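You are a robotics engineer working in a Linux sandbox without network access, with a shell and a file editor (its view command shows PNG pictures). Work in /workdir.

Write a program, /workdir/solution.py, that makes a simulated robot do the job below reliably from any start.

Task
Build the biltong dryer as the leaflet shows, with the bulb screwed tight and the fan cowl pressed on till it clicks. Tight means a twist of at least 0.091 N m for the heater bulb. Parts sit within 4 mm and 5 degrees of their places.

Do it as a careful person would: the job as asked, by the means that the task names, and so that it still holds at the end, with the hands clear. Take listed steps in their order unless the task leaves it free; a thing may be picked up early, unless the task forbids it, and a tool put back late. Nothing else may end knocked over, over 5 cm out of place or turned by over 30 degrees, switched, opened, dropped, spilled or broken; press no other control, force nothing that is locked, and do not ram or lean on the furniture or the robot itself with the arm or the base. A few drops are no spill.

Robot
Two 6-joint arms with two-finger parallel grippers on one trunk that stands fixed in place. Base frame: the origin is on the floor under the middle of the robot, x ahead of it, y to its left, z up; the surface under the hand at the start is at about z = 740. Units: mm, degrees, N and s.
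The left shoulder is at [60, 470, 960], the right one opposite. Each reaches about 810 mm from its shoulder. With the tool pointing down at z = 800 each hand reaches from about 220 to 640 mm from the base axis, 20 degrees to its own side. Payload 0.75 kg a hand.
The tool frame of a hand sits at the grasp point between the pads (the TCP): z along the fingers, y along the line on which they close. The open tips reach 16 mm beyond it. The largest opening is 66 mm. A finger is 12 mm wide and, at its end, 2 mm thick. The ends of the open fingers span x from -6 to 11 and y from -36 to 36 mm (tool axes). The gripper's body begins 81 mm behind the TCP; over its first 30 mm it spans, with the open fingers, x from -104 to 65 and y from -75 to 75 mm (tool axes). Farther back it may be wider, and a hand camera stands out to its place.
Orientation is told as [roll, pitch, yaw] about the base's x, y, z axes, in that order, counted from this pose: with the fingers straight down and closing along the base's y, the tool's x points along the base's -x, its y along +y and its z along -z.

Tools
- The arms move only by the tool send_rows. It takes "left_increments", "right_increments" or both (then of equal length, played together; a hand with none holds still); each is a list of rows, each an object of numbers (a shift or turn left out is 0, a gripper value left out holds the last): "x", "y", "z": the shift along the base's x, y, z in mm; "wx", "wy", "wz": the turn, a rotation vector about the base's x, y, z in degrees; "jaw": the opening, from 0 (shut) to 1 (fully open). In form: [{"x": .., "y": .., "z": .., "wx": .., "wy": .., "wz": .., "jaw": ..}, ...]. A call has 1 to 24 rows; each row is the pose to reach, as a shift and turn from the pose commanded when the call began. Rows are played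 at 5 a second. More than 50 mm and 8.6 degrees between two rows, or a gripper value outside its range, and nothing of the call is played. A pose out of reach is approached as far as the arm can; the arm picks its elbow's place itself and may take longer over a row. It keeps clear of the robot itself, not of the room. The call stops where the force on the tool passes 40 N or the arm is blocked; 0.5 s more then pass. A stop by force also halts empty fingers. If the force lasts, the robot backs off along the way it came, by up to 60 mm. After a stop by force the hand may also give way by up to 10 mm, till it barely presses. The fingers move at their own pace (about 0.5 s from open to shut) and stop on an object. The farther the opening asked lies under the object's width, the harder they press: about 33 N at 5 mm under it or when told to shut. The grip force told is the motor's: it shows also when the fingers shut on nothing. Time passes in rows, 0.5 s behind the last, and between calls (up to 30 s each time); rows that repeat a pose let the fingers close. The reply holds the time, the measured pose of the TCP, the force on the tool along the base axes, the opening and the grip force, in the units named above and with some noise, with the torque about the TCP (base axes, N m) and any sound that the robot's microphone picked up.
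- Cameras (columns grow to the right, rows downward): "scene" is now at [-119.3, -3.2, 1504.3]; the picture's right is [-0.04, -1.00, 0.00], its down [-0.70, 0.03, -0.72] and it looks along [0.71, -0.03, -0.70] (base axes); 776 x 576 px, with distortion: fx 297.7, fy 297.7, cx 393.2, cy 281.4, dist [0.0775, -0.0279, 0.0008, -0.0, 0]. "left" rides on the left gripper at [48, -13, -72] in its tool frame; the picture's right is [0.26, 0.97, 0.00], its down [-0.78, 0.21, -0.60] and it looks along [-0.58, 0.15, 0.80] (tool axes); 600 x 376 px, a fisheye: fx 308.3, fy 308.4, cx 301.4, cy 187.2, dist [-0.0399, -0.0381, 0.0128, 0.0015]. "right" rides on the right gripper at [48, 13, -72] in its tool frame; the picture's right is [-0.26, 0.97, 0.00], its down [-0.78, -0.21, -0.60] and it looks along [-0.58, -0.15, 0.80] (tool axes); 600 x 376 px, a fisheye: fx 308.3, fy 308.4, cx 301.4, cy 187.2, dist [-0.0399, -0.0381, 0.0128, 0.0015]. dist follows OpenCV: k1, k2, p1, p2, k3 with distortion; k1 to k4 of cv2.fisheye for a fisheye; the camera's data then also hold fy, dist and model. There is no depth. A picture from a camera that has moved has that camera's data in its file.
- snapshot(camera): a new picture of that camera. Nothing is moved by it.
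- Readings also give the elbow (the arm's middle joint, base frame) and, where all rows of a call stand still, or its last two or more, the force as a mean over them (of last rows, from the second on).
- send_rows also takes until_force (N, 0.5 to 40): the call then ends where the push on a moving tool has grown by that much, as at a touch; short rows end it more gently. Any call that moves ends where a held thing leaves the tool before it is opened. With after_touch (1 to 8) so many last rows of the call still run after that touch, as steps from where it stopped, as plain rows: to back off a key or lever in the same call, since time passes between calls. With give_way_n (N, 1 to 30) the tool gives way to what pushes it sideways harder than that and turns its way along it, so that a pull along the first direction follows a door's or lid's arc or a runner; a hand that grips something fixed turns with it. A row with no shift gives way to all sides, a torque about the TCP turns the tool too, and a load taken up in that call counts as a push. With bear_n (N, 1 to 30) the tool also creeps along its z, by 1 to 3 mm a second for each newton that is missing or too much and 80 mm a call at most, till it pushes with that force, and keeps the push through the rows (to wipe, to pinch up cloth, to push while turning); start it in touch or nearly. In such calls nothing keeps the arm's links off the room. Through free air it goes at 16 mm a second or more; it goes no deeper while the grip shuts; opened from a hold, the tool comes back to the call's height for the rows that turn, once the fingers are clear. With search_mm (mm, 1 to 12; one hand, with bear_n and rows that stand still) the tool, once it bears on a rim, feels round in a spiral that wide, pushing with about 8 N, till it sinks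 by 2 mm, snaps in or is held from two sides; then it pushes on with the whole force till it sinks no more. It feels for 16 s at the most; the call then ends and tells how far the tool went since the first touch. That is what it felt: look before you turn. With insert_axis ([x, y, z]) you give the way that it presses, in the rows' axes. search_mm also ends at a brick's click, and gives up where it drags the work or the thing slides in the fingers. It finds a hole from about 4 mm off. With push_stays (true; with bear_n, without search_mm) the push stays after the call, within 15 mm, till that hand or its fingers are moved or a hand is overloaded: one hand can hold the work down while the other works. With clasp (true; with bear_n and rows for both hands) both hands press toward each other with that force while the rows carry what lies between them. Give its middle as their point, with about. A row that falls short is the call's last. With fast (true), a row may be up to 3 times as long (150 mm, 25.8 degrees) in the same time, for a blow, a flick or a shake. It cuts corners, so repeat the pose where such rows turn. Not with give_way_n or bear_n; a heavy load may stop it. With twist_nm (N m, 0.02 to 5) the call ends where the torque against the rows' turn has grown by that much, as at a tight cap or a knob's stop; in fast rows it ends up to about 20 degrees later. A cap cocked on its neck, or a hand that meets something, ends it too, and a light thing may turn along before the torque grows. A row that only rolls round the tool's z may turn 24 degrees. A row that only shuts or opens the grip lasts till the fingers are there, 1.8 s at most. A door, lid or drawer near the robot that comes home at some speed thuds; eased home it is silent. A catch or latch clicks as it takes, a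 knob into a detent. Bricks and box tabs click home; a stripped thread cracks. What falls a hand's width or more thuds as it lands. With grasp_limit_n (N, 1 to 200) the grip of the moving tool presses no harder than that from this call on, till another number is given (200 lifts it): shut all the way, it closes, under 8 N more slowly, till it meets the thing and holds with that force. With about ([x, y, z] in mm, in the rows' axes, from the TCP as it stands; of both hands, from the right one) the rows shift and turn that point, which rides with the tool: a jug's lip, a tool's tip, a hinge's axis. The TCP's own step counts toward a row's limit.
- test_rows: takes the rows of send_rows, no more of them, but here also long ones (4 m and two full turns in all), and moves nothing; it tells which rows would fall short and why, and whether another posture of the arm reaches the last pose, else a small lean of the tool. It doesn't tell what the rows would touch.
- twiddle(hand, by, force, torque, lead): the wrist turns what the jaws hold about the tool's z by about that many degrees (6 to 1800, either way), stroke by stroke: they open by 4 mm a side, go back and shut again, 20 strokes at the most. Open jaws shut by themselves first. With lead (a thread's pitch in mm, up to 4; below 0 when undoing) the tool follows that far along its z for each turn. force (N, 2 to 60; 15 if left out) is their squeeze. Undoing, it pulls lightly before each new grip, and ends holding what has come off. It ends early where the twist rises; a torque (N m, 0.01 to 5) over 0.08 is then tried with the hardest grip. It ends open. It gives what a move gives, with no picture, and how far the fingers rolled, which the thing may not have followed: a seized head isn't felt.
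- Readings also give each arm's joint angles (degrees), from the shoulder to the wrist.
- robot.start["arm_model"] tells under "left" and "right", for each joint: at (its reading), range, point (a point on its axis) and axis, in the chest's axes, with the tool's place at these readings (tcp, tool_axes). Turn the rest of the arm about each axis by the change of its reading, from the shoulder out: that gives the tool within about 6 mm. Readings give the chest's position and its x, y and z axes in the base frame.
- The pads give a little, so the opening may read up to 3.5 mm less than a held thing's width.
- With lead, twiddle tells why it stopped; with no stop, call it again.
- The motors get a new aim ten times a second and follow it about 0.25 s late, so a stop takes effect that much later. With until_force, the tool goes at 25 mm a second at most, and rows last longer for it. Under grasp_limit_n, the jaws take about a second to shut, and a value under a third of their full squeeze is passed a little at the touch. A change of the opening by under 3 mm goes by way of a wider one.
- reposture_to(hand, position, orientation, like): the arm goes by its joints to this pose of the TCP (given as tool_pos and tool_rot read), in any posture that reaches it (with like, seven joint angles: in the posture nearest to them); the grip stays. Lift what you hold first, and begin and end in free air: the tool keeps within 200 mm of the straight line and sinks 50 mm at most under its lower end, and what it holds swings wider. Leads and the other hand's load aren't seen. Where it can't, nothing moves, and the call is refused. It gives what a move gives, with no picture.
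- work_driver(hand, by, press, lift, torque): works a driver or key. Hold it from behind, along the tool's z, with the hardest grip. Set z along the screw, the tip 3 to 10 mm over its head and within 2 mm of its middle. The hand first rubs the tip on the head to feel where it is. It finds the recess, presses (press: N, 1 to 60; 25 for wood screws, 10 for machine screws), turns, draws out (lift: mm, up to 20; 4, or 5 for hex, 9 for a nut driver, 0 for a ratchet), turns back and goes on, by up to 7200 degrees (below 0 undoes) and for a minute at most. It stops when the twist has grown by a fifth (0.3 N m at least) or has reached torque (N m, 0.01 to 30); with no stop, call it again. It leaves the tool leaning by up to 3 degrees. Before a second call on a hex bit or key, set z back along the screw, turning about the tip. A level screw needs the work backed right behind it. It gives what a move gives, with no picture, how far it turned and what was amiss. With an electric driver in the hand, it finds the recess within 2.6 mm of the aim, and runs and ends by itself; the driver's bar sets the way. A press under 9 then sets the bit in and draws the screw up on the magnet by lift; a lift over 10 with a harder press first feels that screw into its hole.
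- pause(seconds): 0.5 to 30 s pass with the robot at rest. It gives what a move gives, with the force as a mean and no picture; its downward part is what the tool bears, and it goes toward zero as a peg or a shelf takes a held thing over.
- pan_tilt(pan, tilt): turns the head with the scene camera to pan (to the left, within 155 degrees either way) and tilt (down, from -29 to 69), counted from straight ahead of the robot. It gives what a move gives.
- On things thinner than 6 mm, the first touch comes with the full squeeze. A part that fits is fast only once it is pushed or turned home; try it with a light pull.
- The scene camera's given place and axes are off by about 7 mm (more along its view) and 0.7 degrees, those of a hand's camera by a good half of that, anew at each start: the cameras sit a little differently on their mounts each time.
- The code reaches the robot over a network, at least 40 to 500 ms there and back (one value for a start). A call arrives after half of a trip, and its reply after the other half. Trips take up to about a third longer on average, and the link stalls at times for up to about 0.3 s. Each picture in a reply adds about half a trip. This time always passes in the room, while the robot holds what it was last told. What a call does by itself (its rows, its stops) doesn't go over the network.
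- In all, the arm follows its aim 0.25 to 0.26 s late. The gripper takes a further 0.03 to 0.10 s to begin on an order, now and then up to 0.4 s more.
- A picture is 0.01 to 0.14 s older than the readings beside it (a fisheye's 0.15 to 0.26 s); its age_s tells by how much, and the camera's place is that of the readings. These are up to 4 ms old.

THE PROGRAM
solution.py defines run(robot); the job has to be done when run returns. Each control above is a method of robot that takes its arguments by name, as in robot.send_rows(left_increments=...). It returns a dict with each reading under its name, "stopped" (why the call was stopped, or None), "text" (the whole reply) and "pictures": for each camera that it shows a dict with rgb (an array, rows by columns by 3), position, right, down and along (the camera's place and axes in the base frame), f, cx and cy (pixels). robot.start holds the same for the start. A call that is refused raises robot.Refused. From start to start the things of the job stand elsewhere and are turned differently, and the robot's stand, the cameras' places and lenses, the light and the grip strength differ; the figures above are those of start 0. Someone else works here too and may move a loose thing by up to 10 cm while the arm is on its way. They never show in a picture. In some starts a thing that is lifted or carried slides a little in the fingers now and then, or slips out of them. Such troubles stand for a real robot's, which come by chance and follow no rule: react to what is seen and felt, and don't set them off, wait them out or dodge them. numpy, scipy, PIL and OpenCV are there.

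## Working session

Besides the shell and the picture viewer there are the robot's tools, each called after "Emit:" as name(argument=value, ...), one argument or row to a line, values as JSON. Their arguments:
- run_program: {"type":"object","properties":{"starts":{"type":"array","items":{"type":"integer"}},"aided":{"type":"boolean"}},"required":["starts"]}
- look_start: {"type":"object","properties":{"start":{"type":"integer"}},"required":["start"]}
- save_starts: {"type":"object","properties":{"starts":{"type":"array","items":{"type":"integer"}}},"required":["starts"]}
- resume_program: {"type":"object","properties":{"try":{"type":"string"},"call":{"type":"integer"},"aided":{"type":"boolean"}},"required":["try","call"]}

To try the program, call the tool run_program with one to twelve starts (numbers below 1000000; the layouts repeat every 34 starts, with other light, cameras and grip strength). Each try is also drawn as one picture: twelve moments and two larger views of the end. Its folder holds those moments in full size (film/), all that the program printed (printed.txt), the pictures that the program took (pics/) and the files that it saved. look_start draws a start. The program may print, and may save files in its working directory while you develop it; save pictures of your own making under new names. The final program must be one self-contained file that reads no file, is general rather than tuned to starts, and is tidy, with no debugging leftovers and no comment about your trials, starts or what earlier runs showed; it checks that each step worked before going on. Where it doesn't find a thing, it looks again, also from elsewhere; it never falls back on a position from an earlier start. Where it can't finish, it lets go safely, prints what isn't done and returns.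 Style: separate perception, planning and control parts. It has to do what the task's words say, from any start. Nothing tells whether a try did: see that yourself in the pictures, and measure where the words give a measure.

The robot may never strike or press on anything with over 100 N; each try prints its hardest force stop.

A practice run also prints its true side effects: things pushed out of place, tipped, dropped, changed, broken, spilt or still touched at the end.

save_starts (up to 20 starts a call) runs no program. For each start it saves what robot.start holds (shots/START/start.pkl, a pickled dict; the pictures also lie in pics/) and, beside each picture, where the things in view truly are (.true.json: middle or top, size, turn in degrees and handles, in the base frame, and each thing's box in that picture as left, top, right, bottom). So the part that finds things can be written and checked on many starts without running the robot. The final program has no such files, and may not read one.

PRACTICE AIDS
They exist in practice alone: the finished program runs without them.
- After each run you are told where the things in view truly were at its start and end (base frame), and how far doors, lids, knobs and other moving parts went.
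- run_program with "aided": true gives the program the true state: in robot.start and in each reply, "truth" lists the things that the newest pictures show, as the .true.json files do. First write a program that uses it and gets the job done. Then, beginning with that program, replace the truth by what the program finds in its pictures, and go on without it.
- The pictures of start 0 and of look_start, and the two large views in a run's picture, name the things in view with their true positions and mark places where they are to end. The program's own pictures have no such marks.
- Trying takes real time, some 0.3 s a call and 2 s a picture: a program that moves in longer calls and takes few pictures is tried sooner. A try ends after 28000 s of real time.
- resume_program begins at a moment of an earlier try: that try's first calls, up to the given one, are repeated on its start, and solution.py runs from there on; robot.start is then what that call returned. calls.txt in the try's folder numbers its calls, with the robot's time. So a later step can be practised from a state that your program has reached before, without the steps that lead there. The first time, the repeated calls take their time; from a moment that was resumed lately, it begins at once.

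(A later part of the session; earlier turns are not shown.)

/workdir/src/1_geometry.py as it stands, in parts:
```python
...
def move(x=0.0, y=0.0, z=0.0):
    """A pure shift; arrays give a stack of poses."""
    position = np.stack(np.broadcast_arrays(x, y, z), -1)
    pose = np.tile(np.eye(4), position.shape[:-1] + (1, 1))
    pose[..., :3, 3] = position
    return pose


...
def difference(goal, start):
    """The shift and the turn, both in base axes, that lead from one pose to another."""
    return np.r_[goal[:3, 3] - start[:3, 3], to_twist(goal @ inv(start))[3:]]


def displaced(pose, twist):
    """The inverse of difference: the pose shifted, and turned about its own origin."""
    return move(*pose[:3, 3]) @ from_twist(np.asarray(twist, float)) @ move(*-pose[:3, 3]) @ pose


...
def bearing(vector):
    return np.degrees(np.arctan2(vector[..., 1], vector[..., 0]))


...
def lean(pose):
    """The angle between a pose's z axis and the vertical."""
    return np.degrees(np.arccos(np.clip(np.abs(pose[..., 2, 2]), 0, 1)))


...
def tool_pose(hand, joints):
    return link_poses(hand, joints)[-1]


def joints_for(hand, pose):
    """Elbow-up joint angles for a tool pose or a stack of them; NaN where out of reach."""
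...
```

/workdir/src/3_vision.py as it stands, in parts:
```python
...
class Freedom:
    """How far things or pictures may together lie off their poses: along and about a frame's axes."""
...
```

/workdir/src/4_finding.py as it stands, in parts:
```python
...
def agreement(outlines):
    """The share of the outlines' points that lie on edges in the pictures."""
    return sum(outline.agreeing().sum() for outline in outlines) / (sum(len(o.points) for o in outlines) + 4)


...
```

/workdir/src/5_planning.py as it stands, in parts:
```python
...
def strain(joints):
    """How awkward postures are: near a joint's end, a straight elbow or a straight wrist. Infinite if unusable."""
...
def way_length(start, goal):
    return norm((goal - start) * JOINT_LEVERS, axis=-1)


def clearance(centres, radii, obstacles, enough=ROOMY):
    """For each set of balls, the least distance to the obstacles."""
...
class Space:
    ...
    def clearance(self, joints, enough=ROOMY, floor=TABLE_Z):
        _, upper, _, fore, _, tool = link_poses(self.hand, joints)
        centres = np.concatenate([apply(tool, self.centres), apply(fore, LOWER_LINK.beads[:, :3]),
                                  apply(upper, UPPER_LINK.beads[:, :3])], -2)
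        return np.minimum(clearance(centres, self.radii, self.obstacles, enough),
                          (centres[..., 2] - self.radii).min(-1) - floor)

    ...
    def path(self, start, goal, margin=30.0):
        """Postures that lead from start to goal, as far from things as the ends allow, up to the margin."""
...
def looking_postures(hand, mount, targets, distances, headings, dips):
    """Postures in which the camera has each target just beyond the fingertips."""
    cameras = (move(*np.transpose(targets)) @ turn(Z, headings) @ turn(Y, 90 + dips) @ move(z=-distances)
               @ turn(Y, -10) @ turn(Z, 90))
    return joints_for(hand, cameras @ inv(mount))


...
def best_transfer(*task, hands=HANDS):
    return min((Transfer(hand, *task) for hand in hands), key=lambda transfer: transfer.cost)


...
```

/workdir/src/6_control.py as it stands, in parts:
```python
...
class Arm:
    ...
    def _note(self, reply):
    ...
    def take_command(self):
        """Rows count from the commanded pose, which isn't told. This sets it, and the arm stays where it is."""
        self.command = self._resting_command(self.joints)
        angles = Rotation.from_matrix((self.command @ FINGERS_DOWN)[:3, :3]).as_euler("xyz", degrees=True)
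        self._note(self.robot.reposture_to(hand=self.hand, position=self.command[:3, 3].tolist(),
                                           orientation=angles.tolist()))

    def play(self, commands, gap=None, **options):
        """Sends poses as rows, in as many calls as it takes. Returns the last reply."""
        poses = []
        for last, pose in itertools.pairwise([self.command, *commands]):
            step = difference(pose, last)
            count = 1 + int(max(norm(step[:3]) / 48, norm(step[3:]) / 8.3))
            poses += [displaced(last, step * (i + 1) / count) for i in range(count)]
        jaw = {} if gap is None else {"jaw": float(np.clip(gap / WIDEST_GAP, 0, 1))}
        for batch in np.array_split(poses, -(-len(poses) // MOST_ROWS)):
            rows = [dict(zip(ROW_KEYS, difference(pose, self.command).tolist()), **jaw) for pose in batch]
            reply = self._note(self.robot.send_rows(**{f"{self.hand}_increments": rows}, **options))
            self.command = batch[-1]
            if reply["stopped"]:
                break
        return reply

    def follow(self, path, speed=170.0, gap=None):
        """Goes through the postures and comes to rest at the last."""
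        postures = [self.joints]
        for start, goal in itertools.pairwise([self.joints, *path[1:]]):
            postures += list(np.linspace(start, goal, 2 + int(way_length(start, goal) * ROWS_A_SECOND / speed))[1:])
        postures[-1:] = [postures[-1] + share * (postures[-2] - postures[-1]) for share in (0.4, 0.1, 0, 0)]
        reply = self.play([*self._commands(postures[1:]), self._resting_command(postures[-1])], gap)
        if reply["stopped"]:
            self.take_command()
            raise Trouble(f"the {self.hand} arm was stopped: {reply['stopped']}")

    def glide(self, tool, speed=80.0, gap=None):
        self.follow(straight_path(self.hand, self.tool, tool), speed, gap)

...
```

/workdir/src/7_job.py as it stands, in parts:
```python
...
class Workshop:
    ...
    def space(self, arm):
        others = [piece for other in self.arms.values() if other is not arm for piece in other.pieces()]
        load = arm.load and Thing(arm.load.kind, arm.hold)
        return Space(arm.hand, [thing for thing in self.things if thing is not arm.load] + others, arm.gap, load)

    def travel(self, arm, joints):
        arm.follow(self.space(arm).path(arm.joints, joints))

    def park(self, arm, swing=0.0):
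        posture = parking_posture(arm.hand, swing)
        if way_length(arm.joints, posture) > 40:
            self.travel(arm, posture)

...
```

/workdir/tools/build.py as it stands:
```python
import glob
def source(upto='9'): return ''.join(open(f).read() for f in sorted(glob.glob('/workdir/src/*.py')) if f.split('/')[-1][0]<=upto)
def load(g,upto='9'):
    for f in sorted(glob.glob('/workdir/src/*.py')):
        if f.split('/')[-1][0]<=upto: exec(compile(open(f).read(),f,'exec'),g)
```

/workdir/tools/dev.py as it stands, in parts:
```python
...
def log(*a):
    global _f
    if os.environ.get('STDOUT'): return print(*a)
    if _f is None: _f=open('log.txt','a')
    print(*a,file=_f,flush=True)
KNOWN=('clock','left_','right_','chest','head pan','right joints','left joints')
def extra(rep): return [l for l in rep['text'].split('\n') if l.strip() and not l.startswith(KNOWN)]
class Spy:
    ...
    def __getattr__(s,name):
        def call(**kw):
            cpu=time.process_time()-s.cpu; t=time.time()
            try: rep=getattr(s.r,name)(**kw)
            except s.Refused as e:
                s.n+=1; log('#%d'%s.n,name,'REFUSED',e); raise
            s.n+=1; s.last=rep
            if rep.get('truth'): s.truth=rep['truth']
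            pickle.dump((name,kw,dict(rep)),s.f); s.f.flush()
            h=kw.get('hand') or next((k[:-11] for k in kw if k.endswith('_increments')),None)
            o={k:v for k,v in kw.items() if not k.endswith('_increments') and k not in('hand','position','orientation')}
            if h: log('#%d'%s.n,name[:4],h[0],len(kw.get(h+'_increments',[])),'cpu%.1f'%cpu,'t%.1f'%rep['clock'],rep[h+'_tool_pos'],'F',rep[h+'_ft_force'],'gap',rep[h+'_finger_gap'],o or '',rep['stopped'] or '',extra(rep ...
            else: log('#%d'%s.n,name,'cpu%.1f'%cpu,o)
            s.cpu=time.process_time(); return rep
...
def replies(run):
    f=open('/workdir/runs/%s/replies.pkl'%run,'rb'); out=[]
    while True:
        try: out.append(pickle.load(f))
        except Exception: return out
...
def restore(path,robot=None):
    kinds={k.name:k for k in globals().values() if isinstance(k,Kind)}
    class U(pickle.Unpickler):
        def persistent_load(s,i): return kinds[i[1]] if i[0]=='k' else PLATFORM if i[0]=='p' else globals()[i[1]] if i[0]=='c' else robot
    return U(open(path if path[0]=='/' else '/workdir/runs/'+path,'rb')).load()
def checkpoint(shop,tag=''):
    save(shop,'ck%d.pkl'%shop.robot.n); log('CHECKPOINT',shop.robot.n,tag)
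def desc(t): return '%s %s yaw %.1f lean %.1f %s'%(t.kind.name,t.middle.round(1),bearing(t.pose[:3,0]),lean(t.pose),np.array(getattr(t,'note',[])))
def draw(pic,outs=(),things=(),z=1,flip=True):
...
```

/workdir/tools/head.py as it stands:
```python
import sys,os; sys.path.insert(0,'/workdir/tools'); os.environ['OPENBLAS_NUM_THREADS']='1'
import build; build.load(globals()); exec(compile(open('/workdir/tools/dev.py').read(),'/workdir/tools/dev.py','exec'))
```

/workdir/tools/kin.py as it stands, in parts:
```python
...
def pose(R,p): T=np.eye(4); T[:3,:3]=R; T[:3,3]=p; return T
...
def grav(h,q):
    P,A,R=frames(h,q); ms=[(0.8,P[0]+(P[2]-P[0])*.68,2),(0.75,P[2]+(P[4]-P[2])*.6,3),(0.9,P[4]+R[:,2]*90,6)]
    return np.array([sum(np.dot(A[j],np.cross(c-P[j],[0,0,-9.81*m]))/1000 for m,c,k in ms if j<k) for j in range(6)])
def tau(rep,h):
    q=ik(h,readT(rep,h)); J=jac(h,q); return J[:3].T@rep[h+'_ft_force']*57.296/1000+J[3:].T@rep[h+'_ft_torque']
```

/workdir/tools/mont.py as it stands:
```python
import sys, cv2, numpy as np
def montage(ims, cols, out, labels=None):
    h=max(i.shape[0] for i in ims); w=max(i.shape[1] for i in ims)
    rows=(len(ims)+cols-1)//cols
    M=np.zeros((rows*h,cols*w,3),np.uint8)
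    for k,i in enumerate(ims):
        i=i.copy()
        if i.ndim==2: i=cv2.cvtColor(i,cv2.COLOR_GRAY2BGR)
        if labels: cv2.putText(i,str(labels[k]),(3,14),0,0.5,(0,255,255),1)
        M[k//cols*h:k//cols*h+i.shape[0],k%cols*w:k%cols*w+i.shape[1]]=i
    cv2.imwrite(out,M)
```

```bash
cd /workdir; cat > tools/exp.py <<'E'
def shot(p,outs,things,name=None): cv2.imwrite('o_%s.png'%(name or p.name),draw(p,outs,things,2))
def measure(shop,things,pic,spread,reaches=(14,8,5,3,2),frame=None):
    old=things[0].pose; f=Freedom(things,things[0].pose@move(*things[0].kind.bounds.middle) if frame is None else frame,spread)
    o=fit([pic],things,[f],shop.things,reaches); q=agreement(o)
    log('  measure',things[0].kind.name,'q %.2f n %d'%(q,sum(len(x.points) for x in o)),f.used,'sd',np.sqrt(np.diag(f.covariance))); shot(pic,o,things); return q
_settle=Arm.settle
def settle(self,goal,offset=np.eye(4),tolerance=FINE):
    log('  settle from',difference(goal,self.tool@offset)); _settle(self,goal,offset,tolerance); log('  settled',difference(goal,self.tool@offset))
Arm.settle=settle
def jaw(arm,gap,**o): return arm.play([arm.command]*3,gap,**o)
def take(shop,thing,plan):
    arm=shop.arms[plan.hand]; log('TAKE',desc(thing),plan.hand,'cost',plan.cost,'tilt',lean(plan.grip))
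    for o in shop.arms.values():
        if o is not arm: shop.park(o)
    shop.travel(arm,joints_for(arm.hand,thing.pose@plan.grip@move(z=-plan.back_off)))
    measure(shop,[thing],shop.eyes.take(arm.hand),(5,5,.1,.05,.05,4 if thing.kind.period else .01))
    tool=thing.pose@plan.grip
    arm.glide(tool,gap=plan.width+OPEN_TO_TAKE); arm.settle(tool,tolerance=COARSE)
    jaw(arm,0)
    arm.load,arm.hold=thing,inv(arm.tool)@thing.pose
    log('  hold vs plan',difference(arm.hold@plan.grip@PINCH,PINCH))
    d=difference(arm.hold@plan.grip@PINCH,PINCH)*[1,0,1,0,1,0]; arm.hold=displaced(PINCH,d)@inv(plan.grip@PINCH)
    arm.glide(move(z=GRIPS[thing.kind].lift)@arm.tool,50)
    inhand(shop,arm)
    return arm
def inhand(shop,arm,keep=False):
    p=shop.eyes.take(arm.hand); arm.load.pose=arm.tool@arm.hold
    measure(shop,[arm.load],p,(2,1,1,1,2,1),frame=arm.tool@PINCH)
    if keep: arm.hold=inv(arm.tool)@arm.load.pose
    else: arm.load.pose=arm.tool@arm.hold
    return p
def over(shop,arm,goal,entry):
    shop.travel(arm,joints_for(arm.hand,move(z=entry)@goal@inv(arm.hold)))
def leave(shop,arm,plan):
    jaw(arm,plan.width+OPEN_TO_LEAVE); t=arm.load; arm.load=None
    arm.glide(arm.tool@move(z=-plan.back_off)); jaw(arm,66.2)
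    measure(shop,[t],shop.eyes.take(arm.hand),(5,5,.1,.05,.05,4 if t.kind.period else .01))
def put(shop,arm,plan):
    over(shop,arm,plan.goal,plan.entry); inhand(shop,arm)
    arm.glide(move(z=5)@plan.goal@inv(arm.hold)); arm.settle(move(z=5)@plan.goal,arm.hold)
    arm.glide(move(z=-3)@plan.goal@inv(arm.hold),20); log('  down',difference(plan.goal,arm.load.pose))
    t=arm.load; jaw(arm,plan.width+OPEN_TO_LEAVE); arm.load=None; t.pose=plan.goal
    arm.glide(arm.tool@move(z=-plan.back_off)); jaw(arm,66.2)
    measure(shop,[t],shop.eyes.take(arm.hand),(5,5,.1,.05,.05,4 if t.kind.period else .01))
def plan_for(shop,t,goal,entry,hands=HANDS,upright=False):
    return best_transfer(t.kind,t.pose,goal,entry,[o for o in shop.things if o is not t],upright,hands=hands)
def shift(shop,t,goal,hands=HANDS,entry=30):
    plan=plan_for(shop,t,goal,entry,hands); put(shop,take(shop,t,plan),plan)
def lookat(shop,arm,point,dist=(170,260),dip=(50,85),margin=25,head=None):
    r=np.random.default_rng(1); n=1500; point=np.array(point,float)
    J=looking_postures(arm.hand,arm.calibration.mount,np.tile(point,(n,1)),r.uniform(*dist,n),bearing(point-SHOULDER[arm.hand])+r.uniform(-120,120,n) if head is None else r.uniform(*head,n),r.uniform(*dip,n))
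    J=J[strain(J)<3]; J=J[np.argsort(way_length(arm.joints,J))][:300]; J=J[shop.space(arm).clearance(J)>margin]
    shop.travel(arm,J[0]); return shop.eyes.take(arm.hand)
def resume(robot,path):
    spy=Spy(robot,int(path.split('ck')[-1][:-4])); return restore(path,spy)
E
cat > solution.py <<'E'
exec(open('/workdir/tools/head.py').read()); exec(open('/workdir/tools/exp.py').read())
def run(robot):
    shop=resume(robot,'009_start0/ck39.pkl')
    base,=shop.all(BASE)
    shift(shop,shop.all(COWL)[0],move(250,-190,740))
    checkpoint(shop)
    shift(shop,base,move(350,60,740),entry=40)
    checkpoint(shop)
E
```

```text
(no output)
```

Emit:
resume_program(
  try="009_start0",
  call=39,
  aided=true,
)

```text
start 0: the program crashed; ended at 177 s after 43 calls; force stops 1, the hardest at 40 N; side effects: bd cowl on the floor; bd base is still touched; picture: runs/010_start0/film.png
truly, at the start (base frame, mm): dryer base middle [495.0, 11.0, 765.0], turned -88.0 degrees; corner post middle [585.0, -200.0, 845.0], turned -90.0 degrees; corner post middle [585.0, -260.0, 845.0], turned -90.0 degrees; corner post middle [585.0, -320.0, 845.0], turned -90.0 degrees; corner post middle [585.0, -380.0, 845.0], turned -90.0 degrees; notched pane middle [649.0, 240.0, 837.0], turned -80.0 degrees; mesh panel middle [571.0, 226.0, 837.0], turned -80.0 degrees; notched pane middle [689.0, 247.0, 837.0], turned -80.0 degrees; mesh panel middle [610.0, 233.0, 837.0], turned -80.0 degrees; hanging rod middle [648.0, -123.0, 745.0], turned 85.0 degrees; hanging rod middle [524.0, -183.0, 745.0], turned 92.0 degrees; hanging rod middle [368.0, -274.0, 745.0], turned 105.0 degrees; bulb shield middle [416.0, -459.0, 773.0], turned -170.0 degrees; drip dish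 middle [335.0, -81.0, 749.0], turned -174.0 degrees; drip dish middle [331.0, -333.0, 749.0], turned -14.0 degrees; dryer lid middle [387.0, 274.0, 754.0], turned -95.0 degrees
truly, at the end (base frame, mm): dryer base middle [490.0, 15.0, 772.0], turned -88.0 degrees; corner post middle [585.0, -200.0, 845.0], turned -90.0 degrees; corner post middle [585.0, -260.0, 845.0], turned -90.0 degrees; corner post middle [585.0, -320.0, 845.0], turned -90.0 degrees; corner post middle [585.0, -380.0, 845.0], turned -90.0 degrees; notched pane middle [649.0, 240.0, 837.0], turned -80.0 degrees; mesh panel middle [571.0, 226.0, 837.0], turned -80.0 degrees; notched pane middle [689.0, 247.0, 837.0], turned -80.0 degrees; mesh panel middle [610.0, 233.0, 837.0], turned -80.0 degrees; hanging rod middle [648.0, -123.0, 745.0], turned 85.0 degrees; hanging rod middle [524.0, -183.0, 745.0], turned 92.0 degrees; hanging rod middle [368.0, -274.0, 745.0], turned 105.0 degrees; bulb shield middle [416.0, -459.0, 773.0], turned -170.0 degrees; drip dish middle [335.0, -81.0, 749.0], turned -174.0 degrees; drip dish middle [331.0, -333.0, 749.0], turned -14.0 degrees; dryer lid middle [387.0, 274.0, 754.0], turned -95.0 degrees
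Traceback (most recent call last):
  File "solution.py", line 7, in run
    shift(shop,base,move(350,60,740),entry=40)
    ~~~~~^^^^^^^^^^^^^^^^^^^^^^^^^^^^^^^^^^^^^
  File "<string>", line 48, in shift
  File "<string>", line 23, in take
  File "/workdir/src/6_control.py", line 100, in glide
    self.follow(straight_path(self.hand, self.tool, tool), speed, gap)
    ~~~~~~~~~~~^^^^^^^^^^^^^^^^^^^^^^^^^^^^^^^^^^^^^^^^^^^^^^^^^^^^^^^
  File "/workdir/src/6_control.py", line 97, in follow
    raise Trouble(f"the {self.hand} arm was stopped: {reply['stopped']}")
<run_path>.Trouble: the left arm was stopped: stopped in row 10 (left hand): the force on the tool passed its limit at 40 N (the readings are from after the stop); the commanded pose is now the measured one
```

```bash
cd /workdir; d=$(ls -d runs/* | tail -1); echo $d; cut -c1-220 $d/log.txt; tail -3 $d/calls.txt; ls $d
```

```text
runs/010_start0
TAKE cowl [311.6  50.2 754.5] yaw 13.7 lean 0.7 [0.73 0.98] right cost 0.04341395766467772 tilt 10.000000000000012
#40 send r 16 cpu0.2 t105.0 [411.1, -168.8, 969.3] F [-11.4, -9.8, -2.4] gap 66.1   
#41 send r 15 cpu0.0 t108.6 [313.5, 40.4, 811.8] F [-6.4, -13.6, -1.5] gap 66.1   
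#42 snapshot cpu0.0 {'camera': 'right'}
  measure cowl q 0.50 n 150 [ 1.22  1.18  0.2  -0.01  0.01 -0.07] sd [0.08 0.07 0.1  0.05 0.05 0.17]
#43 send r 10 cpu0.1 t111.3 [313.0, 49.6, 772.9] F [-8.6, -14.3, 0.2] gap 66.1   
  settle from [-0.31 -2.16 -4.45 -0.2   0.16 -0.1 ]
#44 send r 3 cpu0.0 t112.5 [313.4, 49.6, 771.5] F [-6.7, -15.5, -0.9] gap 66.1   
#45 send r 3 cpu0.0 t113.7 [313.3, 49.1, 770.8] F [-5.7, -9.8, -1.6] gap 66.1   
#46 send r 3 cpu0.0 t115.0 [313.0, 48.6, 769.9] F [-3.4, -6.6, -1.6] gap 66.1   
#47 send r 3 cpu0.0 t116.2 [312.7, 47.4, 767.6] F [0.5, 0.2, -1.5] gap 66.1   
  settled [-0.01  0.04  0.85  0.19  0.24  0.01]
#48 send r 3 cpu0.0 t117.6 [312.4, 48.0, 767.8] F [-1.9, -2.5, -0.1] gap 56.8   
  hold vs plan [-0.49  0.12 -0.74  0.09  0.04  0.03]
#49 send r 10 cpu0.0 t120.2 [314.6, 50.8, 810.7] F [1.9, 2.1, -2.1] gap 56.8   
#50 snapshot cpu0.0 {'camera': 'right'}
  measure cowl q 0.82 n 150 [ 0.23 -0.12 -1.84 -0.02  0.36  0.11] sd [0.1  0.04 0.08 0.26 0.28 0.13]
#51 send r 22 cpu0.2 t125.5 [253.0, -189.9, 799.3] F [-2.0, -1.8, -2.8] gap 56.8   
#52 snapshot cpu0.0 {'camera': 'right'}
  measure cowl q 0.71 n 150 [ 0.4  -0.09 -2.05 -0.28  0.43 -0.02] sd [0.1  0.04 0.08 0.26 0.31 0.15]
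#53 send r 8 cpu0.1 t127.9 [253.4, -191.3, 773.1] F [-3.3, -5.7, -3.2] gap 56.8   
  settle from [ 0.99  1.78  0.04  0.35 -0.31  0.13]
#54 send r 3 cpu0.0 t129.1 [253.7, -189.6, 773.7] F [2.9, 5.4, -3.2] gap 56.8   
#55 send r 3 cpu0.0 t130.3 [253.8, -189.5, 773.7] F [4.2, 6.0, -3.1] gap 56.8   
#56 send r 3 cpu0.0 t131.5 [254.5, -189.7, 773.5] F [-2.0, -2.9, -1.8] gap 56.8   
#57 send r 3 cpu0.0 t132.7 [254.6, -189.8, 773.5] F [2.7, 2.5, -3.0] gap 56.8   
#58 send r 3 cpu0.0 t133.9 [253.9, -188.4, 773.4] F [0.8, 1.8, -3.9] gap 56.8   
#59 send r 3 cpu0.0 t135.1 [253.4, -189.6, 773.7] F [-3.7, -3.3, -2.4] gap 56.8   
#60 send r 3 cpu0.0 t136.2 [253.9, -189.9, 773.8] F [-3.3, -3.0, -2.3] gap 56.8   
#61 send r 3 cpu0.0 t137.4 [254.7, -189.1, 773.6] F [2.0, 2.0, -3.7] gap 56.8   
  settled [-0.53 -0.67 -0.43 -0.23  0.1  -0.06]
#62 send r 8 cpu0.0 t139.7 [254.2, -188.4, 767.6] F [-1.5, -2.1, 4.2] gap 56.8   
  down [-0.01 -1.44  0.56 -0.32  0.01  0.26]
#63 send r 3 cpu0.0 t141.6 [254.4, -188.6, 767.7] F [-3.4, -3.6, -0.4] gap 64.7   ['heard: thud']
#64 send r 10 cpu0.0 t144.2 [263.7, -187.4, 811.0] F [5.8, 5.8, -1.9] gap 64.7   
#65 send r 3 cpu0.0 t146.2 [263.3, -187.2, 811.0] F [1.2, 1.2, -1.3] gap 64.7   
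#66 snapshot cpu0.0 {'camera': 'right'}
  measure cowl q 0.12 n 150 [-2.13  0.16  0.01  0.    0.   -1.85] sd [0.23 0.14 0.1  0.05 0.05 0.44]
CHECKPOINT 66 
TAKE base [494.5   9.8 763.9] yaw 91.7 lean 0.0 [0.7  0.96] left cost 0.27349876457388217 tilt 19.999999999999993
#67 send r 20 cpu0.5 t151.4 [300.7, -440.0, 1078.1] F [6.6, -0.8, 2.8] gap 64.7   
#68 send l 15 cpu0.1 t155.1 [481.5, 225.7, 987.5] F [-12.2, 9.3, -1.9] gap 66.5   
#69 send l 15 cpu0.0 t158.7 [473.6, 9.5, 833.4] F [7.1, -10.9, -0.3] gap 66.5   
#70 snapshot cpu0.0 {'camera': 'left'}
  measure base q 0.98 n 235 [ 0.75 -1.25 -0.07  0.01 -0.07  0.27] sd [0.06 0.06 0.07 0.04 0.04 0.04]
#71 send l 10 cpu0.1 t161.5 [487.8, 4.3, 795.7] F [-7.9, 10.9, -0.4] gap 57.8   
  settle from [-1.41  1.53 -4.7   0.29  0.14  0.04]
#72 send l 3 cpu0.0 t162.7 [488.1, 2.7, 797.1] F [-15.3, 17.6, -0.6] gap 57.8   
#73 send l 3 cpu0.0 t163.9 [488.0, 3.7, 793.6] F [-13.2, 14.3, -1.2] gap 57.8   
#74 send l 3 cpu0.0 t165.1 [488.4, 2.9, 796.8] F [-13.2, 16.2, -0.4] gap 57.8   
#75 send l 3 cpu0.0 t166.3 [487.2, 4.4, 792.7] F [-7.4, 9.0, -2.5] gap 57.8   
#76 send l 3 cpu0.0 t167.5 [487.5, 4.6, 793.7] F [-13.1, 15.2, -1.3] gap 57.8   
#77 send l 3 cpu0.0 t168.7 [487.9, 4.2, 794.2] F [-6.5, 9.0, -1.0] gap 57.8   
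#78 send l 3 cpu0.0 t169.8 [488.2, 3.7, 793.8] F [-3.9, 5.5, -1.4] gap 57.8   
#79 send l 3 cpu0.0 t171.1 [486.3, 6.3, 790.1] F [-11.4, 13.0, -1.9] gap 57.8   
  settled [ 0.19 -0.47  0.92 -0.42 -0.16 -0.04]
#80 send l 3 cpu0.0 t172.8 [486.5, 5.9, 790.6] F [-7.8, 9.0, 0.2] gap 45.4   
  hold vs plan [ 0.19  0.12 -0.4  -0.23  0.24  0.03]
#81 send l 10 cpu0.0 t175.9 [482.9, 9.7, 797.6] F [3.1, -5.8, -2.0] gap 45.4  stopped in row 10 (left hand): the force on the tool passed its limit at 40 N (the readings are from after the stop); the commanded pose is no
#82 repo l 0 cpu0.0 t176.7 [483.3, 9.8, 797.5] F [-4.2, 4.5, -4.9] gap 45.4   ['stops so far: 1, the hardest at 40 N']
80 172.8 s send_rows
81 175.9 s send_rows
82 176.7 s reposture_to
calls.txt
ck66.pkl
film
film.png
log.txt
o_left70.png
o_right42.png
o_right50.png
o_right52.png
o_right66.png
pics
printed.txt
replies.pkl
solution.py
```

```bash
cd /workdir; cat > tools/mo.py <<'E'
import sys,cv2; sys.path.insert(0,'/workdir/tools')
from mont import montage
cols=int(sys.argv[1]); z=float(sys.argv[2]); f=sys.argv[3:]
def rd(x):
    i=cv2.imread(x)
    if '/pics/' in x and 'scene' not in x: i=i[::-1,::-1]
    return cv2.resize(i,None,fx=z,fy=z,interpolation=cv2.INTER_AREA if z<1 else cv2.INTER_CUBIC)
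montage([rd(x) for x in f],cols,'/workdir/view/a.png',[x.replace('runs/','')[-34:] for x in f])
E
d=runs/010_start0; python tools/mo.py 2 .7 $d/o_right42.png $d/o_right50.png $d/o_right52.png $d/o_right66.png $d/o_left70.png runs/009_start0/pics/00[1-9]_scene.png
```

```text
(no output)
```

View /workdir/view/a.png

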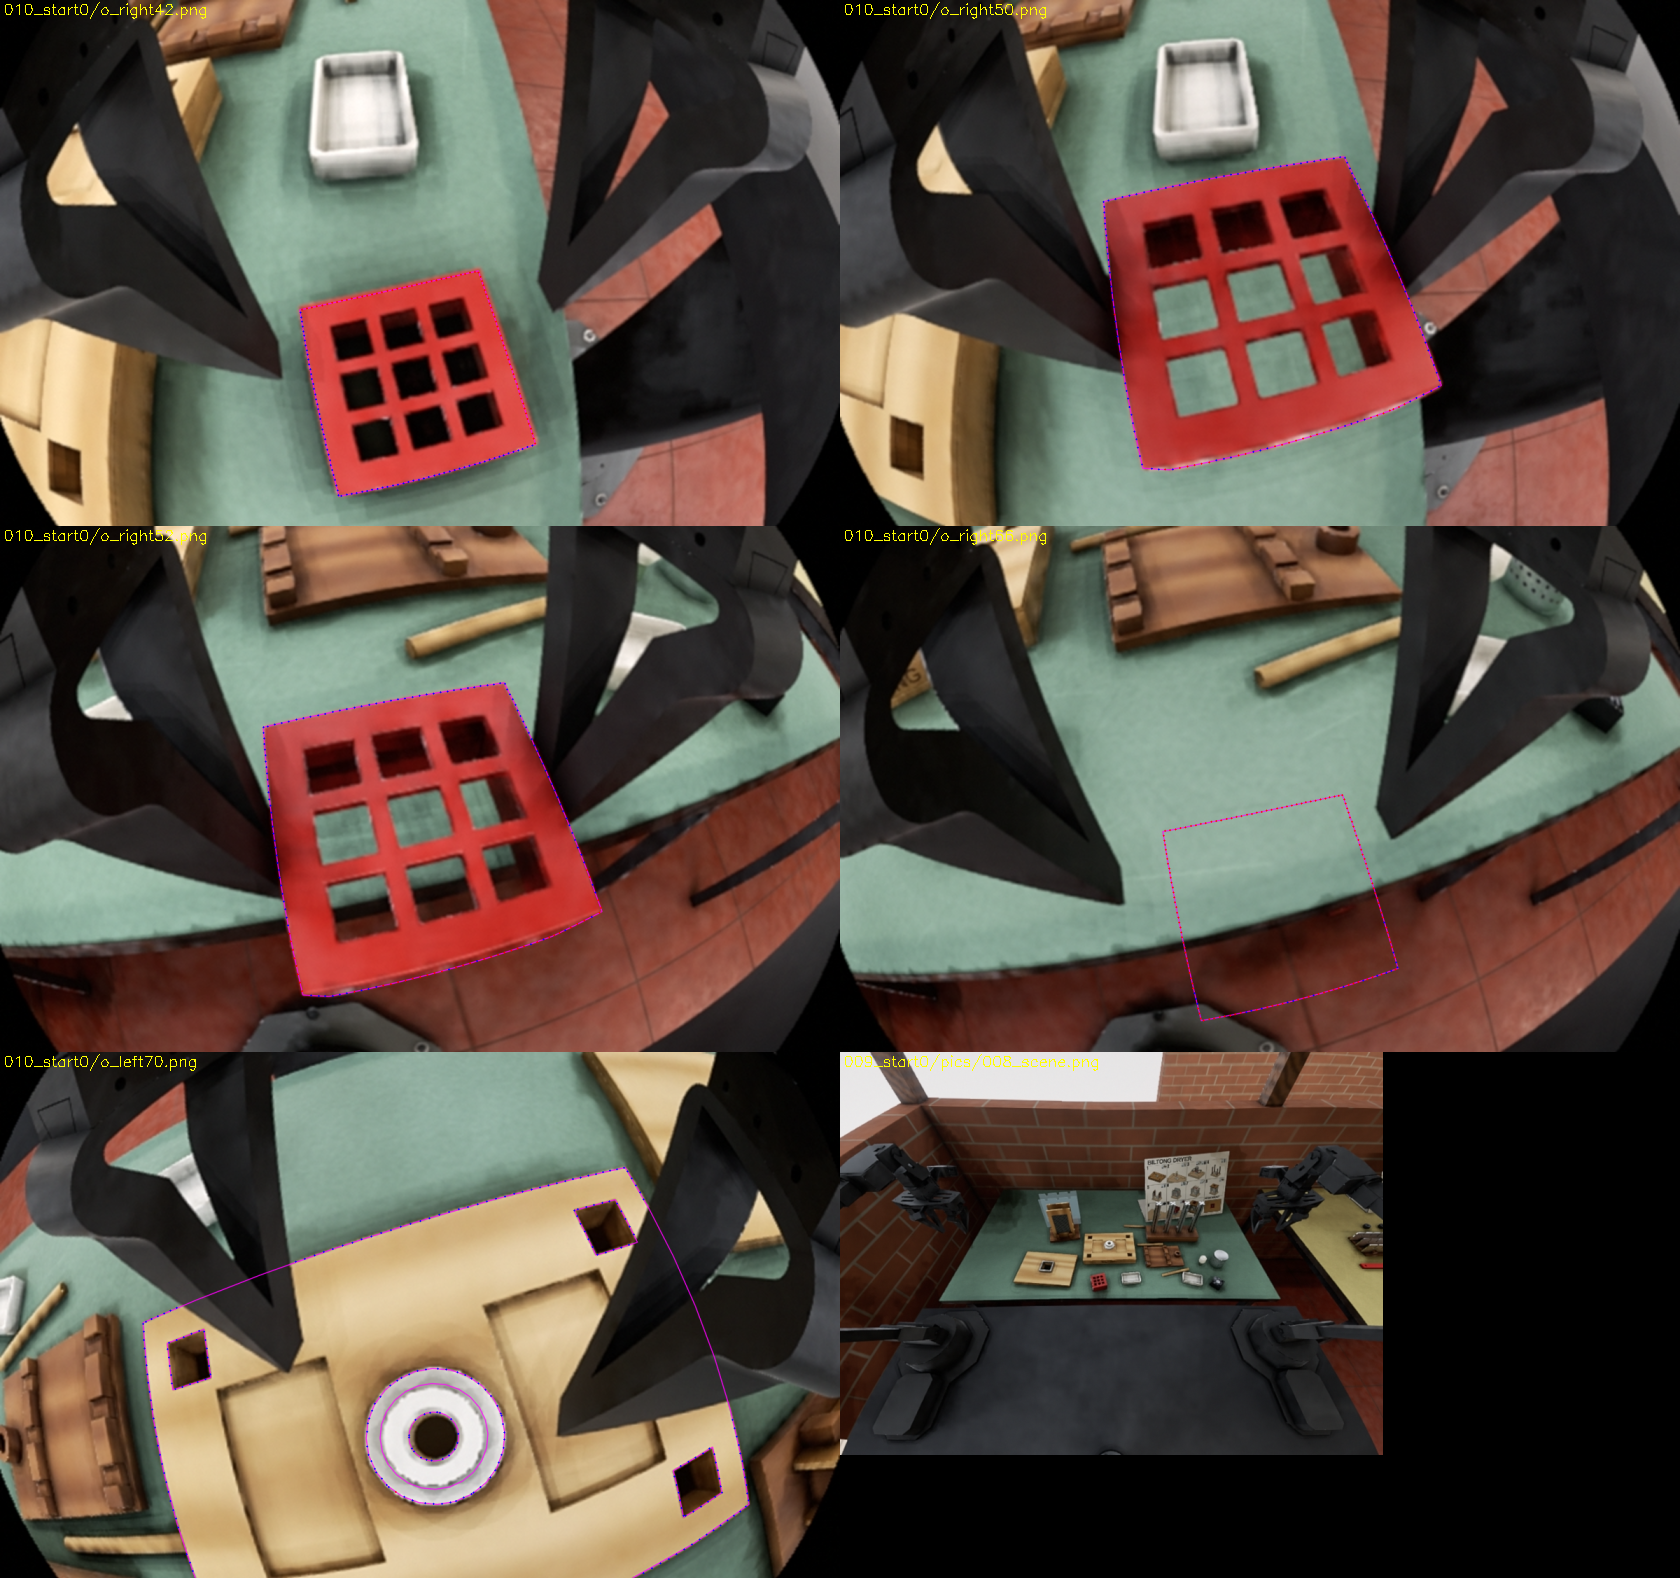

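```bash
cd /workdir; cat > solution.py <<'E'
exec(open('/workdir/tools/head.py').read()); exec(open('/workdir/tools/exp.py').read())
def run(robot):
    shop=resume(robot,'010_start0/ck66.pkl'); shop.robot.n=80
    for a in shop.arms.values(): a._note(robot.start)
    base,=shop.all(BASE); arm=shop.arms['left']
    arm.load,arm.hold=base,inv(arm.tool)@base.pose
    arm.take_command()
    for i in range(8):
        try: arm.glide(move(z=6)@arm.tool,30)
        except Trouble as e: log(e)
        log(arm.reading,arm.reading-joints_for('left',arm.command))
    inhand(shop,arm)
    for v,z in ((50,-35),(50,35),(50,-35),(120,35),(120,60)):
        try: arm.glide(move(z=z)@arm.tool,v)
        except Trouble as e: log(e)
        log(arm.reading,arm.reading-joints_for('left',arm.command))
E
python - <<'E'
exec(open('/workdir/tools/head.py').read())
R=replies('010_start0'); n,k,r=R[-2]; print(np.array([[x[c] for c in ROW_KEYS] for x in k['left_increments']])); print(r['text'])
E
```

```text
[[ 5.01 -6.08 35.46 -2.19 -1.91 -0.14]
 [ 5.7  -6.7  44.38 -2.45 -2.15 -0.09]
 [ 5.44 -6.19 51.08 -2.44 -2.16 -0.03]
 [ 5.19 -5.67 57.79 -2.44 -2.18  0.03]
 [ 4.93 -5.14 64.49 -2.43 -2.2   0.09]
 [ 4.79 -4.83 68.52 -2.43 -2.21  0.12]
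 [ 4.7  -4.67 70.53 -2.43 -2.22  0.14]
 [ 4.68 -4.61 71.2  -2.43 -2.22  0.15]
 [ 4.68 -4.61 71.2  -2.43 -2.22  0.15]
 [ 1.77 -0.52 47.3  -0.7  -0.88  0.26]]
clock: 175.9
left_tool_pos: [482.9, 9.7, 797.6]
left_tool_rot: [-4.2, 19.4, 148.9]
left_ft_force: [3.1, -5.8, -2.0]
left_ft_torque: [0.2, -0.03, 0.01]
left_finger_gap: 45.4
left_grasp_force: 32.9
left_joint angles: [50.7, 55.7, 0.0, 52.5, -12.6, 55.3, -154.0]
left_elbow: [239.1, 253.2, 1076.6]
right_tool_pos: [300.3, -440.0, 1078.1]
right_tool_rot: [-0.5, -0.6, 5.9]
right_ft_force: [3.6, 1.2, 4.5]
right_ft_torque: [0.02, 0.3, 0.03]
right_finger_gap: 64.7
right_grasp_force: 0.0
right_joint angles: [7.5, -22.4, 0.0, 109.0, -0.5, 92.9, 1.6]
right_elbow: [-0.2, -476.7, 1261.4]
left joints allow a turn about the tool's z of: [20.0, -330.0]
chest position: [0.1, 0.1, 959.9]
chest axes: [[1.0, 0.0, -0.0001], [0.0, 1.0, 0.0], [0.0001, 0.0, 1.0]]
head pan, tilt: [0.0, 49.9]
stops so far: 1, the hardest at 40 N
stopped in row 10 (left hand): the force on the tool passed its limit at 40 N (the readings are from after the stop); the commanded pose is now the measured one
```

Emit:
resume_program(
  try="010_start0",
  call=80,
  aided=true,
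)

```text
start 0: the program ran to its end; ended at 202 s after 19 calls; force stops 3, the hardest at 40 N; side effects: bd cowl on the floor; bd base is still touched; picture: runs/011_start0/film.png
truly, at the start (base frame, mm): dryer base middle [495.0, 11.0, 765.0], turned -88.0 degrees; corner post middle [585.0, -200.0, 845.0], turned -90.0 degrees; corner post middle [585.0, -260.0, 845.0], turned -90.0 degrees; corner post middle [585.0, -320.0, 845.0], turned -90.0 degrees; corner post middle [585.0, -380.0, 845.0], turned -90.0 degrees; notched pane middle [649.0, 240.0, 837.0], turned -80.0 degrees; mesh panel middle [571.0, 226.0, 837.0], turned -80.0 degrees; notched pane middle [689.0, 247.0, 837.0], turned -80.0 degrees; mesh panel middle [610.0, 233.0, 837.0], turned -80.0 degrees; hanging rod middle [648.0, -123.0, 745.0], turned 85.0 degrees; hanging rod middle [524.0, -183.0, 745.0], turned 92.0 degrees; hanging rod middle [368.0, -274.0, 745.0], turned 105.0 degrees; bulb shield middle [416.0, -459.0, 773.0], turned -170.0 degrees; drip dish middle [335.0, -81.0, 749.0], turned -174.0 degrees; drip dish middle [331.0, -333.0, 749.0], turned -14.0 degrees; dryer lid middle [387.0, 274.0, 754.0], turned -95.0 degrees
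truly, at the end (base frame, mm): dryer base middle [494.0, 5.0, 792.0], turned -88.0 degrees; corner post middle [585.0, -200.0, 845.0], turned -90.0 degrees; corner post middle [585.0, -260.0, 845.0], turned -90.0 degrees; corner post middle [585.0, -320.0, 845.0], turned -90.0 degrees; corner post middle [585.0, -380.0, 845.0], turned -90.0 degrees; notched pane middle [649.0, 240.0, 837.0], turned -80.0 degrees; mesh panel middle [571.0, 226.0, 837.0], turned -80.0 degrees; notched pane middle [689.0, 247.0, 837.0], turned -80.0 degrees; mesh panel middle [610.0, 233.0, 837.0], turned -80.0 degrees; hanging rod middle [648.0, -123.0, 745.0], turned 85.0 degrees; hanging rod middle [524.0, -183.0, 745.0], turned 92.0 degrees; hanging rod middle [368.0, -274.0, 745.0], turned 105.0 degrees; bulb shield middle [416.0, -459.0, 773.0], turned -170.0 degrees; drip dish middle [335.0, -81.0, 749.0], turned -174.0 degrees; drip dish middle [331.0, -333.0, 749.0], turned -14.0 degrees; dryer lid middle [387.0, 274.0, 754.0], turned -95.0 degrees
```

```bash
cd /workdir; d=$(ls -d runs/* | tail -1); echo $d; cut -c1-220 $d/log.txt
```

```text
runs/011_start0
#81 repo l 0 cpu0.0 t173.6 [486.6, 5.8, 790.6] F [-8.4, 11.0, -1.7] gap 45.2   
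#82 send l 5 cpu0.0 t175.3 [488.0, 3.9, 795.6] F [4.5, -4.5, -6.2] gap 45.2   
[  50.74   55.87   53.33  -13.45   51.73 -153.29] [ 0.06  2.73  0.08  0.07  0.62 -0.06]
#83 send l 5 cpu0.0 t176.9 [489.7, 1.6, 803.0] F [-10.6, 12.0, -5.1] gap 45.2   
[  50.74   55.78   52.07  -13.16   52.8  -153.8 ] [-0.01  2.6  -0.12  0.39  0.86 -0.37]
#84 send l 5 cpu0.0 t178.4 [489.9, -0.1, 807.3] F [1.0, -2.0, -7.9] gap 45.2   
[  50.73   55.78   51.18  -12.65   53.62 -154.46] [-0.01  2.66  0.31  0.62  0.61 -0.53]
#85 send l 5 cpu0.0 t180.0 [490.9, -2.1, 811.9] F [11.5, -15.2, -6.1] gap 45.2   
[  50.8    55.88   50.12  -12.64   54.42 -154.28] [0.07 2.75 0.17 0.11 0.57 0.31]
#86 send l 5 cpu0.0 t181.6 [490.9, -2.2, 813.3] F [14.8, -17.2, -6.9] gap 45.2   
[  50.77   55.74   50.09  -12.46   54.52 -154.27] [-0.04  2.51  1.24  0.29 -0.13  0.15]
#87 send l 5 cpu0.0 t183.2 [492.4, -4.6, 819.8] F [6.6, -8.4, -5.0] gap 45.2   
[  50.79   55.66   49.07  -12.32   55.16 -154.68] [ 0.02  2.55  0.26  0.24  0.4  -0.29]
#88 send l 5 cpu0.0 t184.8 [494.8, -7.0, 825.9] F [12.7, -14.6, -5.3] gap 45.2   
[  50.8    55.73   47.9   -12.42   55.7  -154.41] [0.01 2.69 0.15 0.01 0.3  0.4 ]
#89 send l 5 cpu0.0 t186.4 [496.1, -9.0, 831.2] F [12.3, -17.2, -5.3] gap 45.2   
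[  50.81   55.67   47.08  -12.31   56.11 -154.78] [ 0.01  2.54  0.56  0.22  0.16 -0.24]
#90 snapshot cpu0.0 {'camera': 'left'}
  measure base q 0.87 n 234 [ 1.22 -1.34  0.54  0.3  -0.28 -0.21] sd [0.06 0.05 0.06 0.05 0.07 0.05]
#91 send l 9 cpu0.1 t189.1 [495.1, -9.1, 790.6] F [-6.1, 7.4, -8.2] gap 45.2   
[  50.84   58.94   48.58  -12.85   51.58 -153.89] [0.01 2.7  0.88 0.08 0.34 0.16]
#92 send l 9 cpu0.0 t191.8 [490.7, -3.4, 792.2] F [-8.6, 11.4, -2.7] gap 45.2  stopped in row 9 (left hand): the force on the tool passed its limit at 40 N (the readings are from after the stop); the commanded pose is no
#93 repo l 0 cpu0.0 t192.6 [490.8, -3.4, 792.2] F [-16.0, 19.6, -6.8] gap 45.2   ['stops so far: 1, the hardest at 40 N']
the left arm was stopped: stopped in row 9 (left hand): the force on the tool passed its limit at 40 N (the readings are from after the stop); the commanded pose is now the measured one
[  50.81   58.84   47.83  -12.26   54.9  -154.36] [0.   2.21 0.94 0.14 0.51 0.11]
#94 send l 9 cpu0.0 t194.2 [495.4, -7.7, 788.8] F [11.2, -14.1, 1.5] gap 45.2  stopped in row 6 (left hand): the force on the tool passed its limit at 40 N (the readings are from after the stop); the commanded pose is no
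#95 repo l 0 cpu0.0 t195.1 [495.9, -8.6, 790.4] F [-19.0, 23.5, -5.0] gap 45.2   ['stops so far: 2, the hardest at 40 N']
the left arm was stopped: stopped in row 6 (left hand): the force on the tool passed its limit at 40 N (the readings are from after the stop); the commanded pose is now the measured one
[  50.89   59.73   46.89  -13.12   53.32 -153.5 ] [ 0.07  2.23  0.67 -0.02  0.66  0.14]
#96 send l 9 cpu0.0 t197.5 [491.9, -4.5, 795.0] F [4.5, -5.8, -2.1] gap 45.2  stopped in row 9 (left hand): the force on the tool passed its limit at 40 N (the readings are from after the stop); the commanded pose is now
#97 repo l 0 cpu0.0 t198.3 [492.2, -4.4, 794.8] F [-7.1, 9.2, -5.1] gap 45.2   ['stops so far: 3, the hardest at 40 N']
the left arm was stopped: stopped in row 9 (left hand): the force on the tool passed its limit at 40 N (the readings are from after the stop); the commanded pose is now the measured one
[  50.86   59.66   45.6   -12.34   56.87 -154.17] [-0.01  2.17  1.11  0.08  0.29  0.16]
#98 send l 12 cpu0.0 t201.2 [488.8, -1.1, 815.8] F [4.8, -5.9, -2.2] gap 45.2  stopped in row 12 (left hand): the arm was blocked; the commanded pose is now the measured one ['stops so far: 4, the hardest at 40 N', 'stop
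#99 repo l 0 cpu0.0 t202.1 [489.3, -1.1, 815.6] F [-1.5, 1.6, -6.4] gap 45.2   ['stops so far: 4, the hardest at 40 N']
the left arm was stopped: stopped in row 12 (left hand): the arm was blocked; the commanded pose is now the measured one
[  50.86   59.65   40.94  -11.4    64.36 -155.56] [0.   2.26 0.94 0.02 0.32 0.07]
```

```bash
cd /workdir; python - <<'E'
p='/workdir/src/6_control.py'; s=open(p).read()
s=s.replace('''            self.command = batch[-1]
            if reply["stopped"]:
                break
''','''            self.command = tool_pose(self.hand, self.reading) if reply["stopped"] else batch[-1]
            if reply["stopped"]:
                break
''').replace('''            self.take_command()
            raise Trouble''','''            raise Trouble''')
open(p,'w').write(s)
p='/workdir/tools/dev.py'; s=open(p).read()
s=s.replace("'right joints','left joints')","'right joints','left joints','stops so far','stopped in')").replace("rep['stopped'] or ''","(rep['stopped'] or '').replace('(the readings are from after the stop)','').replace('the commanded pose is now the measured one','CM')")
open(p,'w').write(s)
E
cat > solution.py <<'E'
exec(open('/workdir/tools/head.py').read()); exec(open('/workdir/tools/exp.py').read())
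import kin
def run(robot):
    shop=resume(robot,'010_start0/ck66.pkl'); shop.robot.n=80
    for a in shop.arms.values(): a._note(robot.start)
    base,=shop.all(BASE); arm=shop.arms['left']
    arm.take_command(); T0=arm.tool
    for i in range(6):
        try:
            arm.load=None
            arm.glide(move(-30*i,8*i)@T0,40)
            q=arm.reading.copy()
            rep=arm.play([tool_pose('left',q-[0,d,1,0,.5,0]) for d in (2,3,4,5,6,6,6,6)])
            log('R %.0f g %.1f dq2 %.2f'%(norm((arm.tool[:3,3]-SHOULDER['left'])[:2]),kin.grav('left',q)[1],arm.reading[1]-q[1]),'tau',kin.tau(rep,'left'),arm.reading-joints_for('left',arm.command))
            arm.play([tool_pose('left',q-[0,d,.5,0,.2,0]) for d in (4,2,1,0,0,1)])
        except Trouble as e: log(e)
E
```

```text
(no output)
```

Emit:
resume_program(
  try="010_start0",
  call=80,
  aided=true,
)

```text
start 0: the program ran to its end; ended at 218 s after 19 calls; force stops 1, the hardest at 40 N; side effects: bd cowl on the floor; bd base is still touched; picture: runs/012_start0/film.png
truly, at the start (base frame, mm): dryer base middle [495.0, 11.0, 765.0], turned -88.0 degrees; corner post middle [585.0, -200.0, 845.0], turned -90.0 degrees; corner post middle [585.0, -260.0, 845.0], turned -90.0 degrees; corner post middle [585.0, -320.0, 845.0], turned -90.0 degrees; corner post middle [585.0, -380.0, 845.0], turned -90.0 degrees; notched pane middle [649.0, 240.0, 837.0], turned -80.0 degrees; mesh panel middle [571.0, 226.0, 837.0], turned -80.0 degrees; notched pane middle [689.0, 247.0, 837.0], turned -80.0 degrees; mesh panel middle [610.0, 233.0, 837.0], turned -80.0 degrees; hanging rod middle [648.0, -123.0, 745.0], turned 85.0 degrees; hanging rod middle [524.0, -183.0, 745.0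], turned 92.0 degrees; hanging rod middle [368.0, -274.0, 745.0], turned 105.0 degrees; bulb shield middle [416.0, -459.0, 773.0], turned -170.0 degrees; drip dish middle [335.0, -81.0, 749.0], turned -174.0 degrees; drip dish middle [331.0, -333.0, 749.0], turned -14.0 degrees; dryer lid middle [387.0, 274.0, 754.0], turned -95.0 degrees
truly, at the end (base frame, mm): dryer base middle [347.0, 48.0, 774.0], turned -88.0 degrees; corner post middle [585.0, -200.0, 845.0], turned -90.0 degrees; corner post middle [585.0, -260.0, 845.0], turned -90.0 degrees; corner post middle [585.0, -320.0, 845.0], turned -90.0 degrees; corner post middle [585.0, -380.0, 845.0], turned -90.0 degrees; notched pane middle [649.0, 240.0, 837.0], turned -80.0 degrees; mesh panel middle [571.0, 226.0, 837.0], turned -80.0 degrees; notched pane middle [689.0, 247.0, 837.0], turned -80.0 degrees; mesh panel middle [610.0, 233.0, 837.0], turned -80.0 degrees; hanging rod middle [648.0, -123.0, 745.0], turned 85.0 degrees; hanging rod middle [524.0, -183.0, 745.0], turned 92.0 degrees; hanging rod middle [368.0, -274.0, 745.0], turned 105.0 degrees; bulb shield middle [416.0, -459.0, 773.0], turned -170.0 degrees; drip dish middle [193.0, -89.0, 55.0], turned 99.0 degrees; drip dish middle [331.0, -333.0, 749.0], turned -14.0 degrees; dryer lid middle [383.0, 285.0, 754.0], turned -94.0 degrees
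```

```bash
cd /workdir; d=$(ls -d runs/* | tail -1); echo $d; cut -c1-220 $d/log.txt
```

```text
runs/012_start0
#81 repo l 0 cpu0.0 t173.6 [486.5, 5.8, 790.4] F [-7.5, 8.8, -0.8] gap 45.2   
#82 send l 5 cpu0.0 t175.2 [486.5, 5.8, 790.4] F [-7.3, 7.8, 0.0] gap 45.2   
#83 send l 8 cpu0.0 t177.4 [487.3, 3.6, 793.8] F [4.2, -5.2, -21.2] gap 45.2   
R 629 g 10.1 dq2 -0.03 tau [ 0.35 11.94  5.17  0.51 -0.26 -0.06] [0.02 5.97 0.44 0.27 0.7  0.03]
#84 send l 6 cpu0.0 t179.2 [486.3, 5.8, 790.6] F [-1.7, 2.6, 0.8] gap 45.2   
#85 send l 18 cpu0.0 t183.4 [461.5, 15.5, 790.7] F [5.5, -5.8, -2.8] gap 45.2   
#86 send l 8 cpu0.0 t185.3 [462.0, 14.1, 791.4] F [0.5, -1.8, -1.8] gap 45.2  stopped in row 7 (left hand): the force on the tool passed its limit at 40 N ; CM 
R 604 g 9.6 dq2 -0.05 tau [ 0.44  0.93  0.19 -0.14 -0.06 -0.08] [ 0. -0.  0. -0.  0.  0.]
#87 send l 6 cpu0.0 t187.1 [461.6, 14.4, 791.9] F [-6.3, 7.3, -6.3] gap 45.2   
#88 send l 18 cpu0.0 t191.3 [428.5, 20.6, 790.8] F [5.2, -4.7, -8.8] gap 45.2   
#89 send l 8 cpu0.0 t193.5 [430.9, 15.6, 796.8] F [9.9, -12.7, -29.1] gap 45.2   
R 583 g 9.2 dq2 -0.11 tau [ 0.32 14.07  3.93  0.61 -1.56 -0.  ] [0.08 5.89 0.14 0.05 0.47 0.08]
#90 send l 6 cpu0.0 t195.3 [430.4, 18.0, 794.9] F [-2.7, 3.4, -6.4] gap 45.2   
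#91 send l 17 cpu0.0 t199.3 [395.4, 28.8, 790.7] F [0.4, 0.1, -12.6] gap 45.2   
#92 send l 8 cpu0.0 t201.5 [398.7, 23.6, 796.9] F [13.5, -21.2, -30.0] gap 45.2   
R 557 g 8.7 dq2 -0.03 tau [ 1.18 12.76  0.8   0.36 -2.87 -0.08] [-0.11  5.97 -0.21  0.71  0.82 -0.6 ]
#93 send l 6 cpu0.0 t203.3 [396.3, 28.2, 792.5] F [-0.8, 1.8, -7.4] gap 45.2   
#94 send l 14 cpu0.0 t206.8 [365.3, 36.1, 791.2] F [0.0, -0.1, -10.1] gap 45.2   
#95 send l 8 cpu0.0 t209.0 [371.5, 24.9, 824.3] F [3.3, -7.8, -16.4] gap 45.2   
R 540 g 8.3 dq2 -3.10 tau [ 0.96  8.01  2.63  0.37 -0.29 -0.1 ] [-0.03  2.9   0.16  0.45  0.67 -0.49]
#96 send l 6 cpu0.0 t210.8 [367.2, 33.0, 799.5] F [2.1, -3.9, -4.3] gap 45.2   
#97 send l 14 cpu0.0 t214.2 [334.7, 44.9, 792.1] F [-1.6, 2.4, -12.6] gap 45.2   ['heard: thud, thud']
#98 send l 8 cpu0.0 t216.4 [340.7, 34.1, 824.3] F [2.3, -4.3, -16.8] gap 45.2   
R 515 g 7.9 dq2 -3.26 tau [ 0.23  8.19  3.64  0.4   0.24 -0.08] [-0.    2.74  0.38 -0.05  0.61 -0.01]
#99 send l 6 cpu0.0 t218.2 [336.8, 41.3, 799.8] F [-1.1, 1.7, -6.5] gap 45.2   
```

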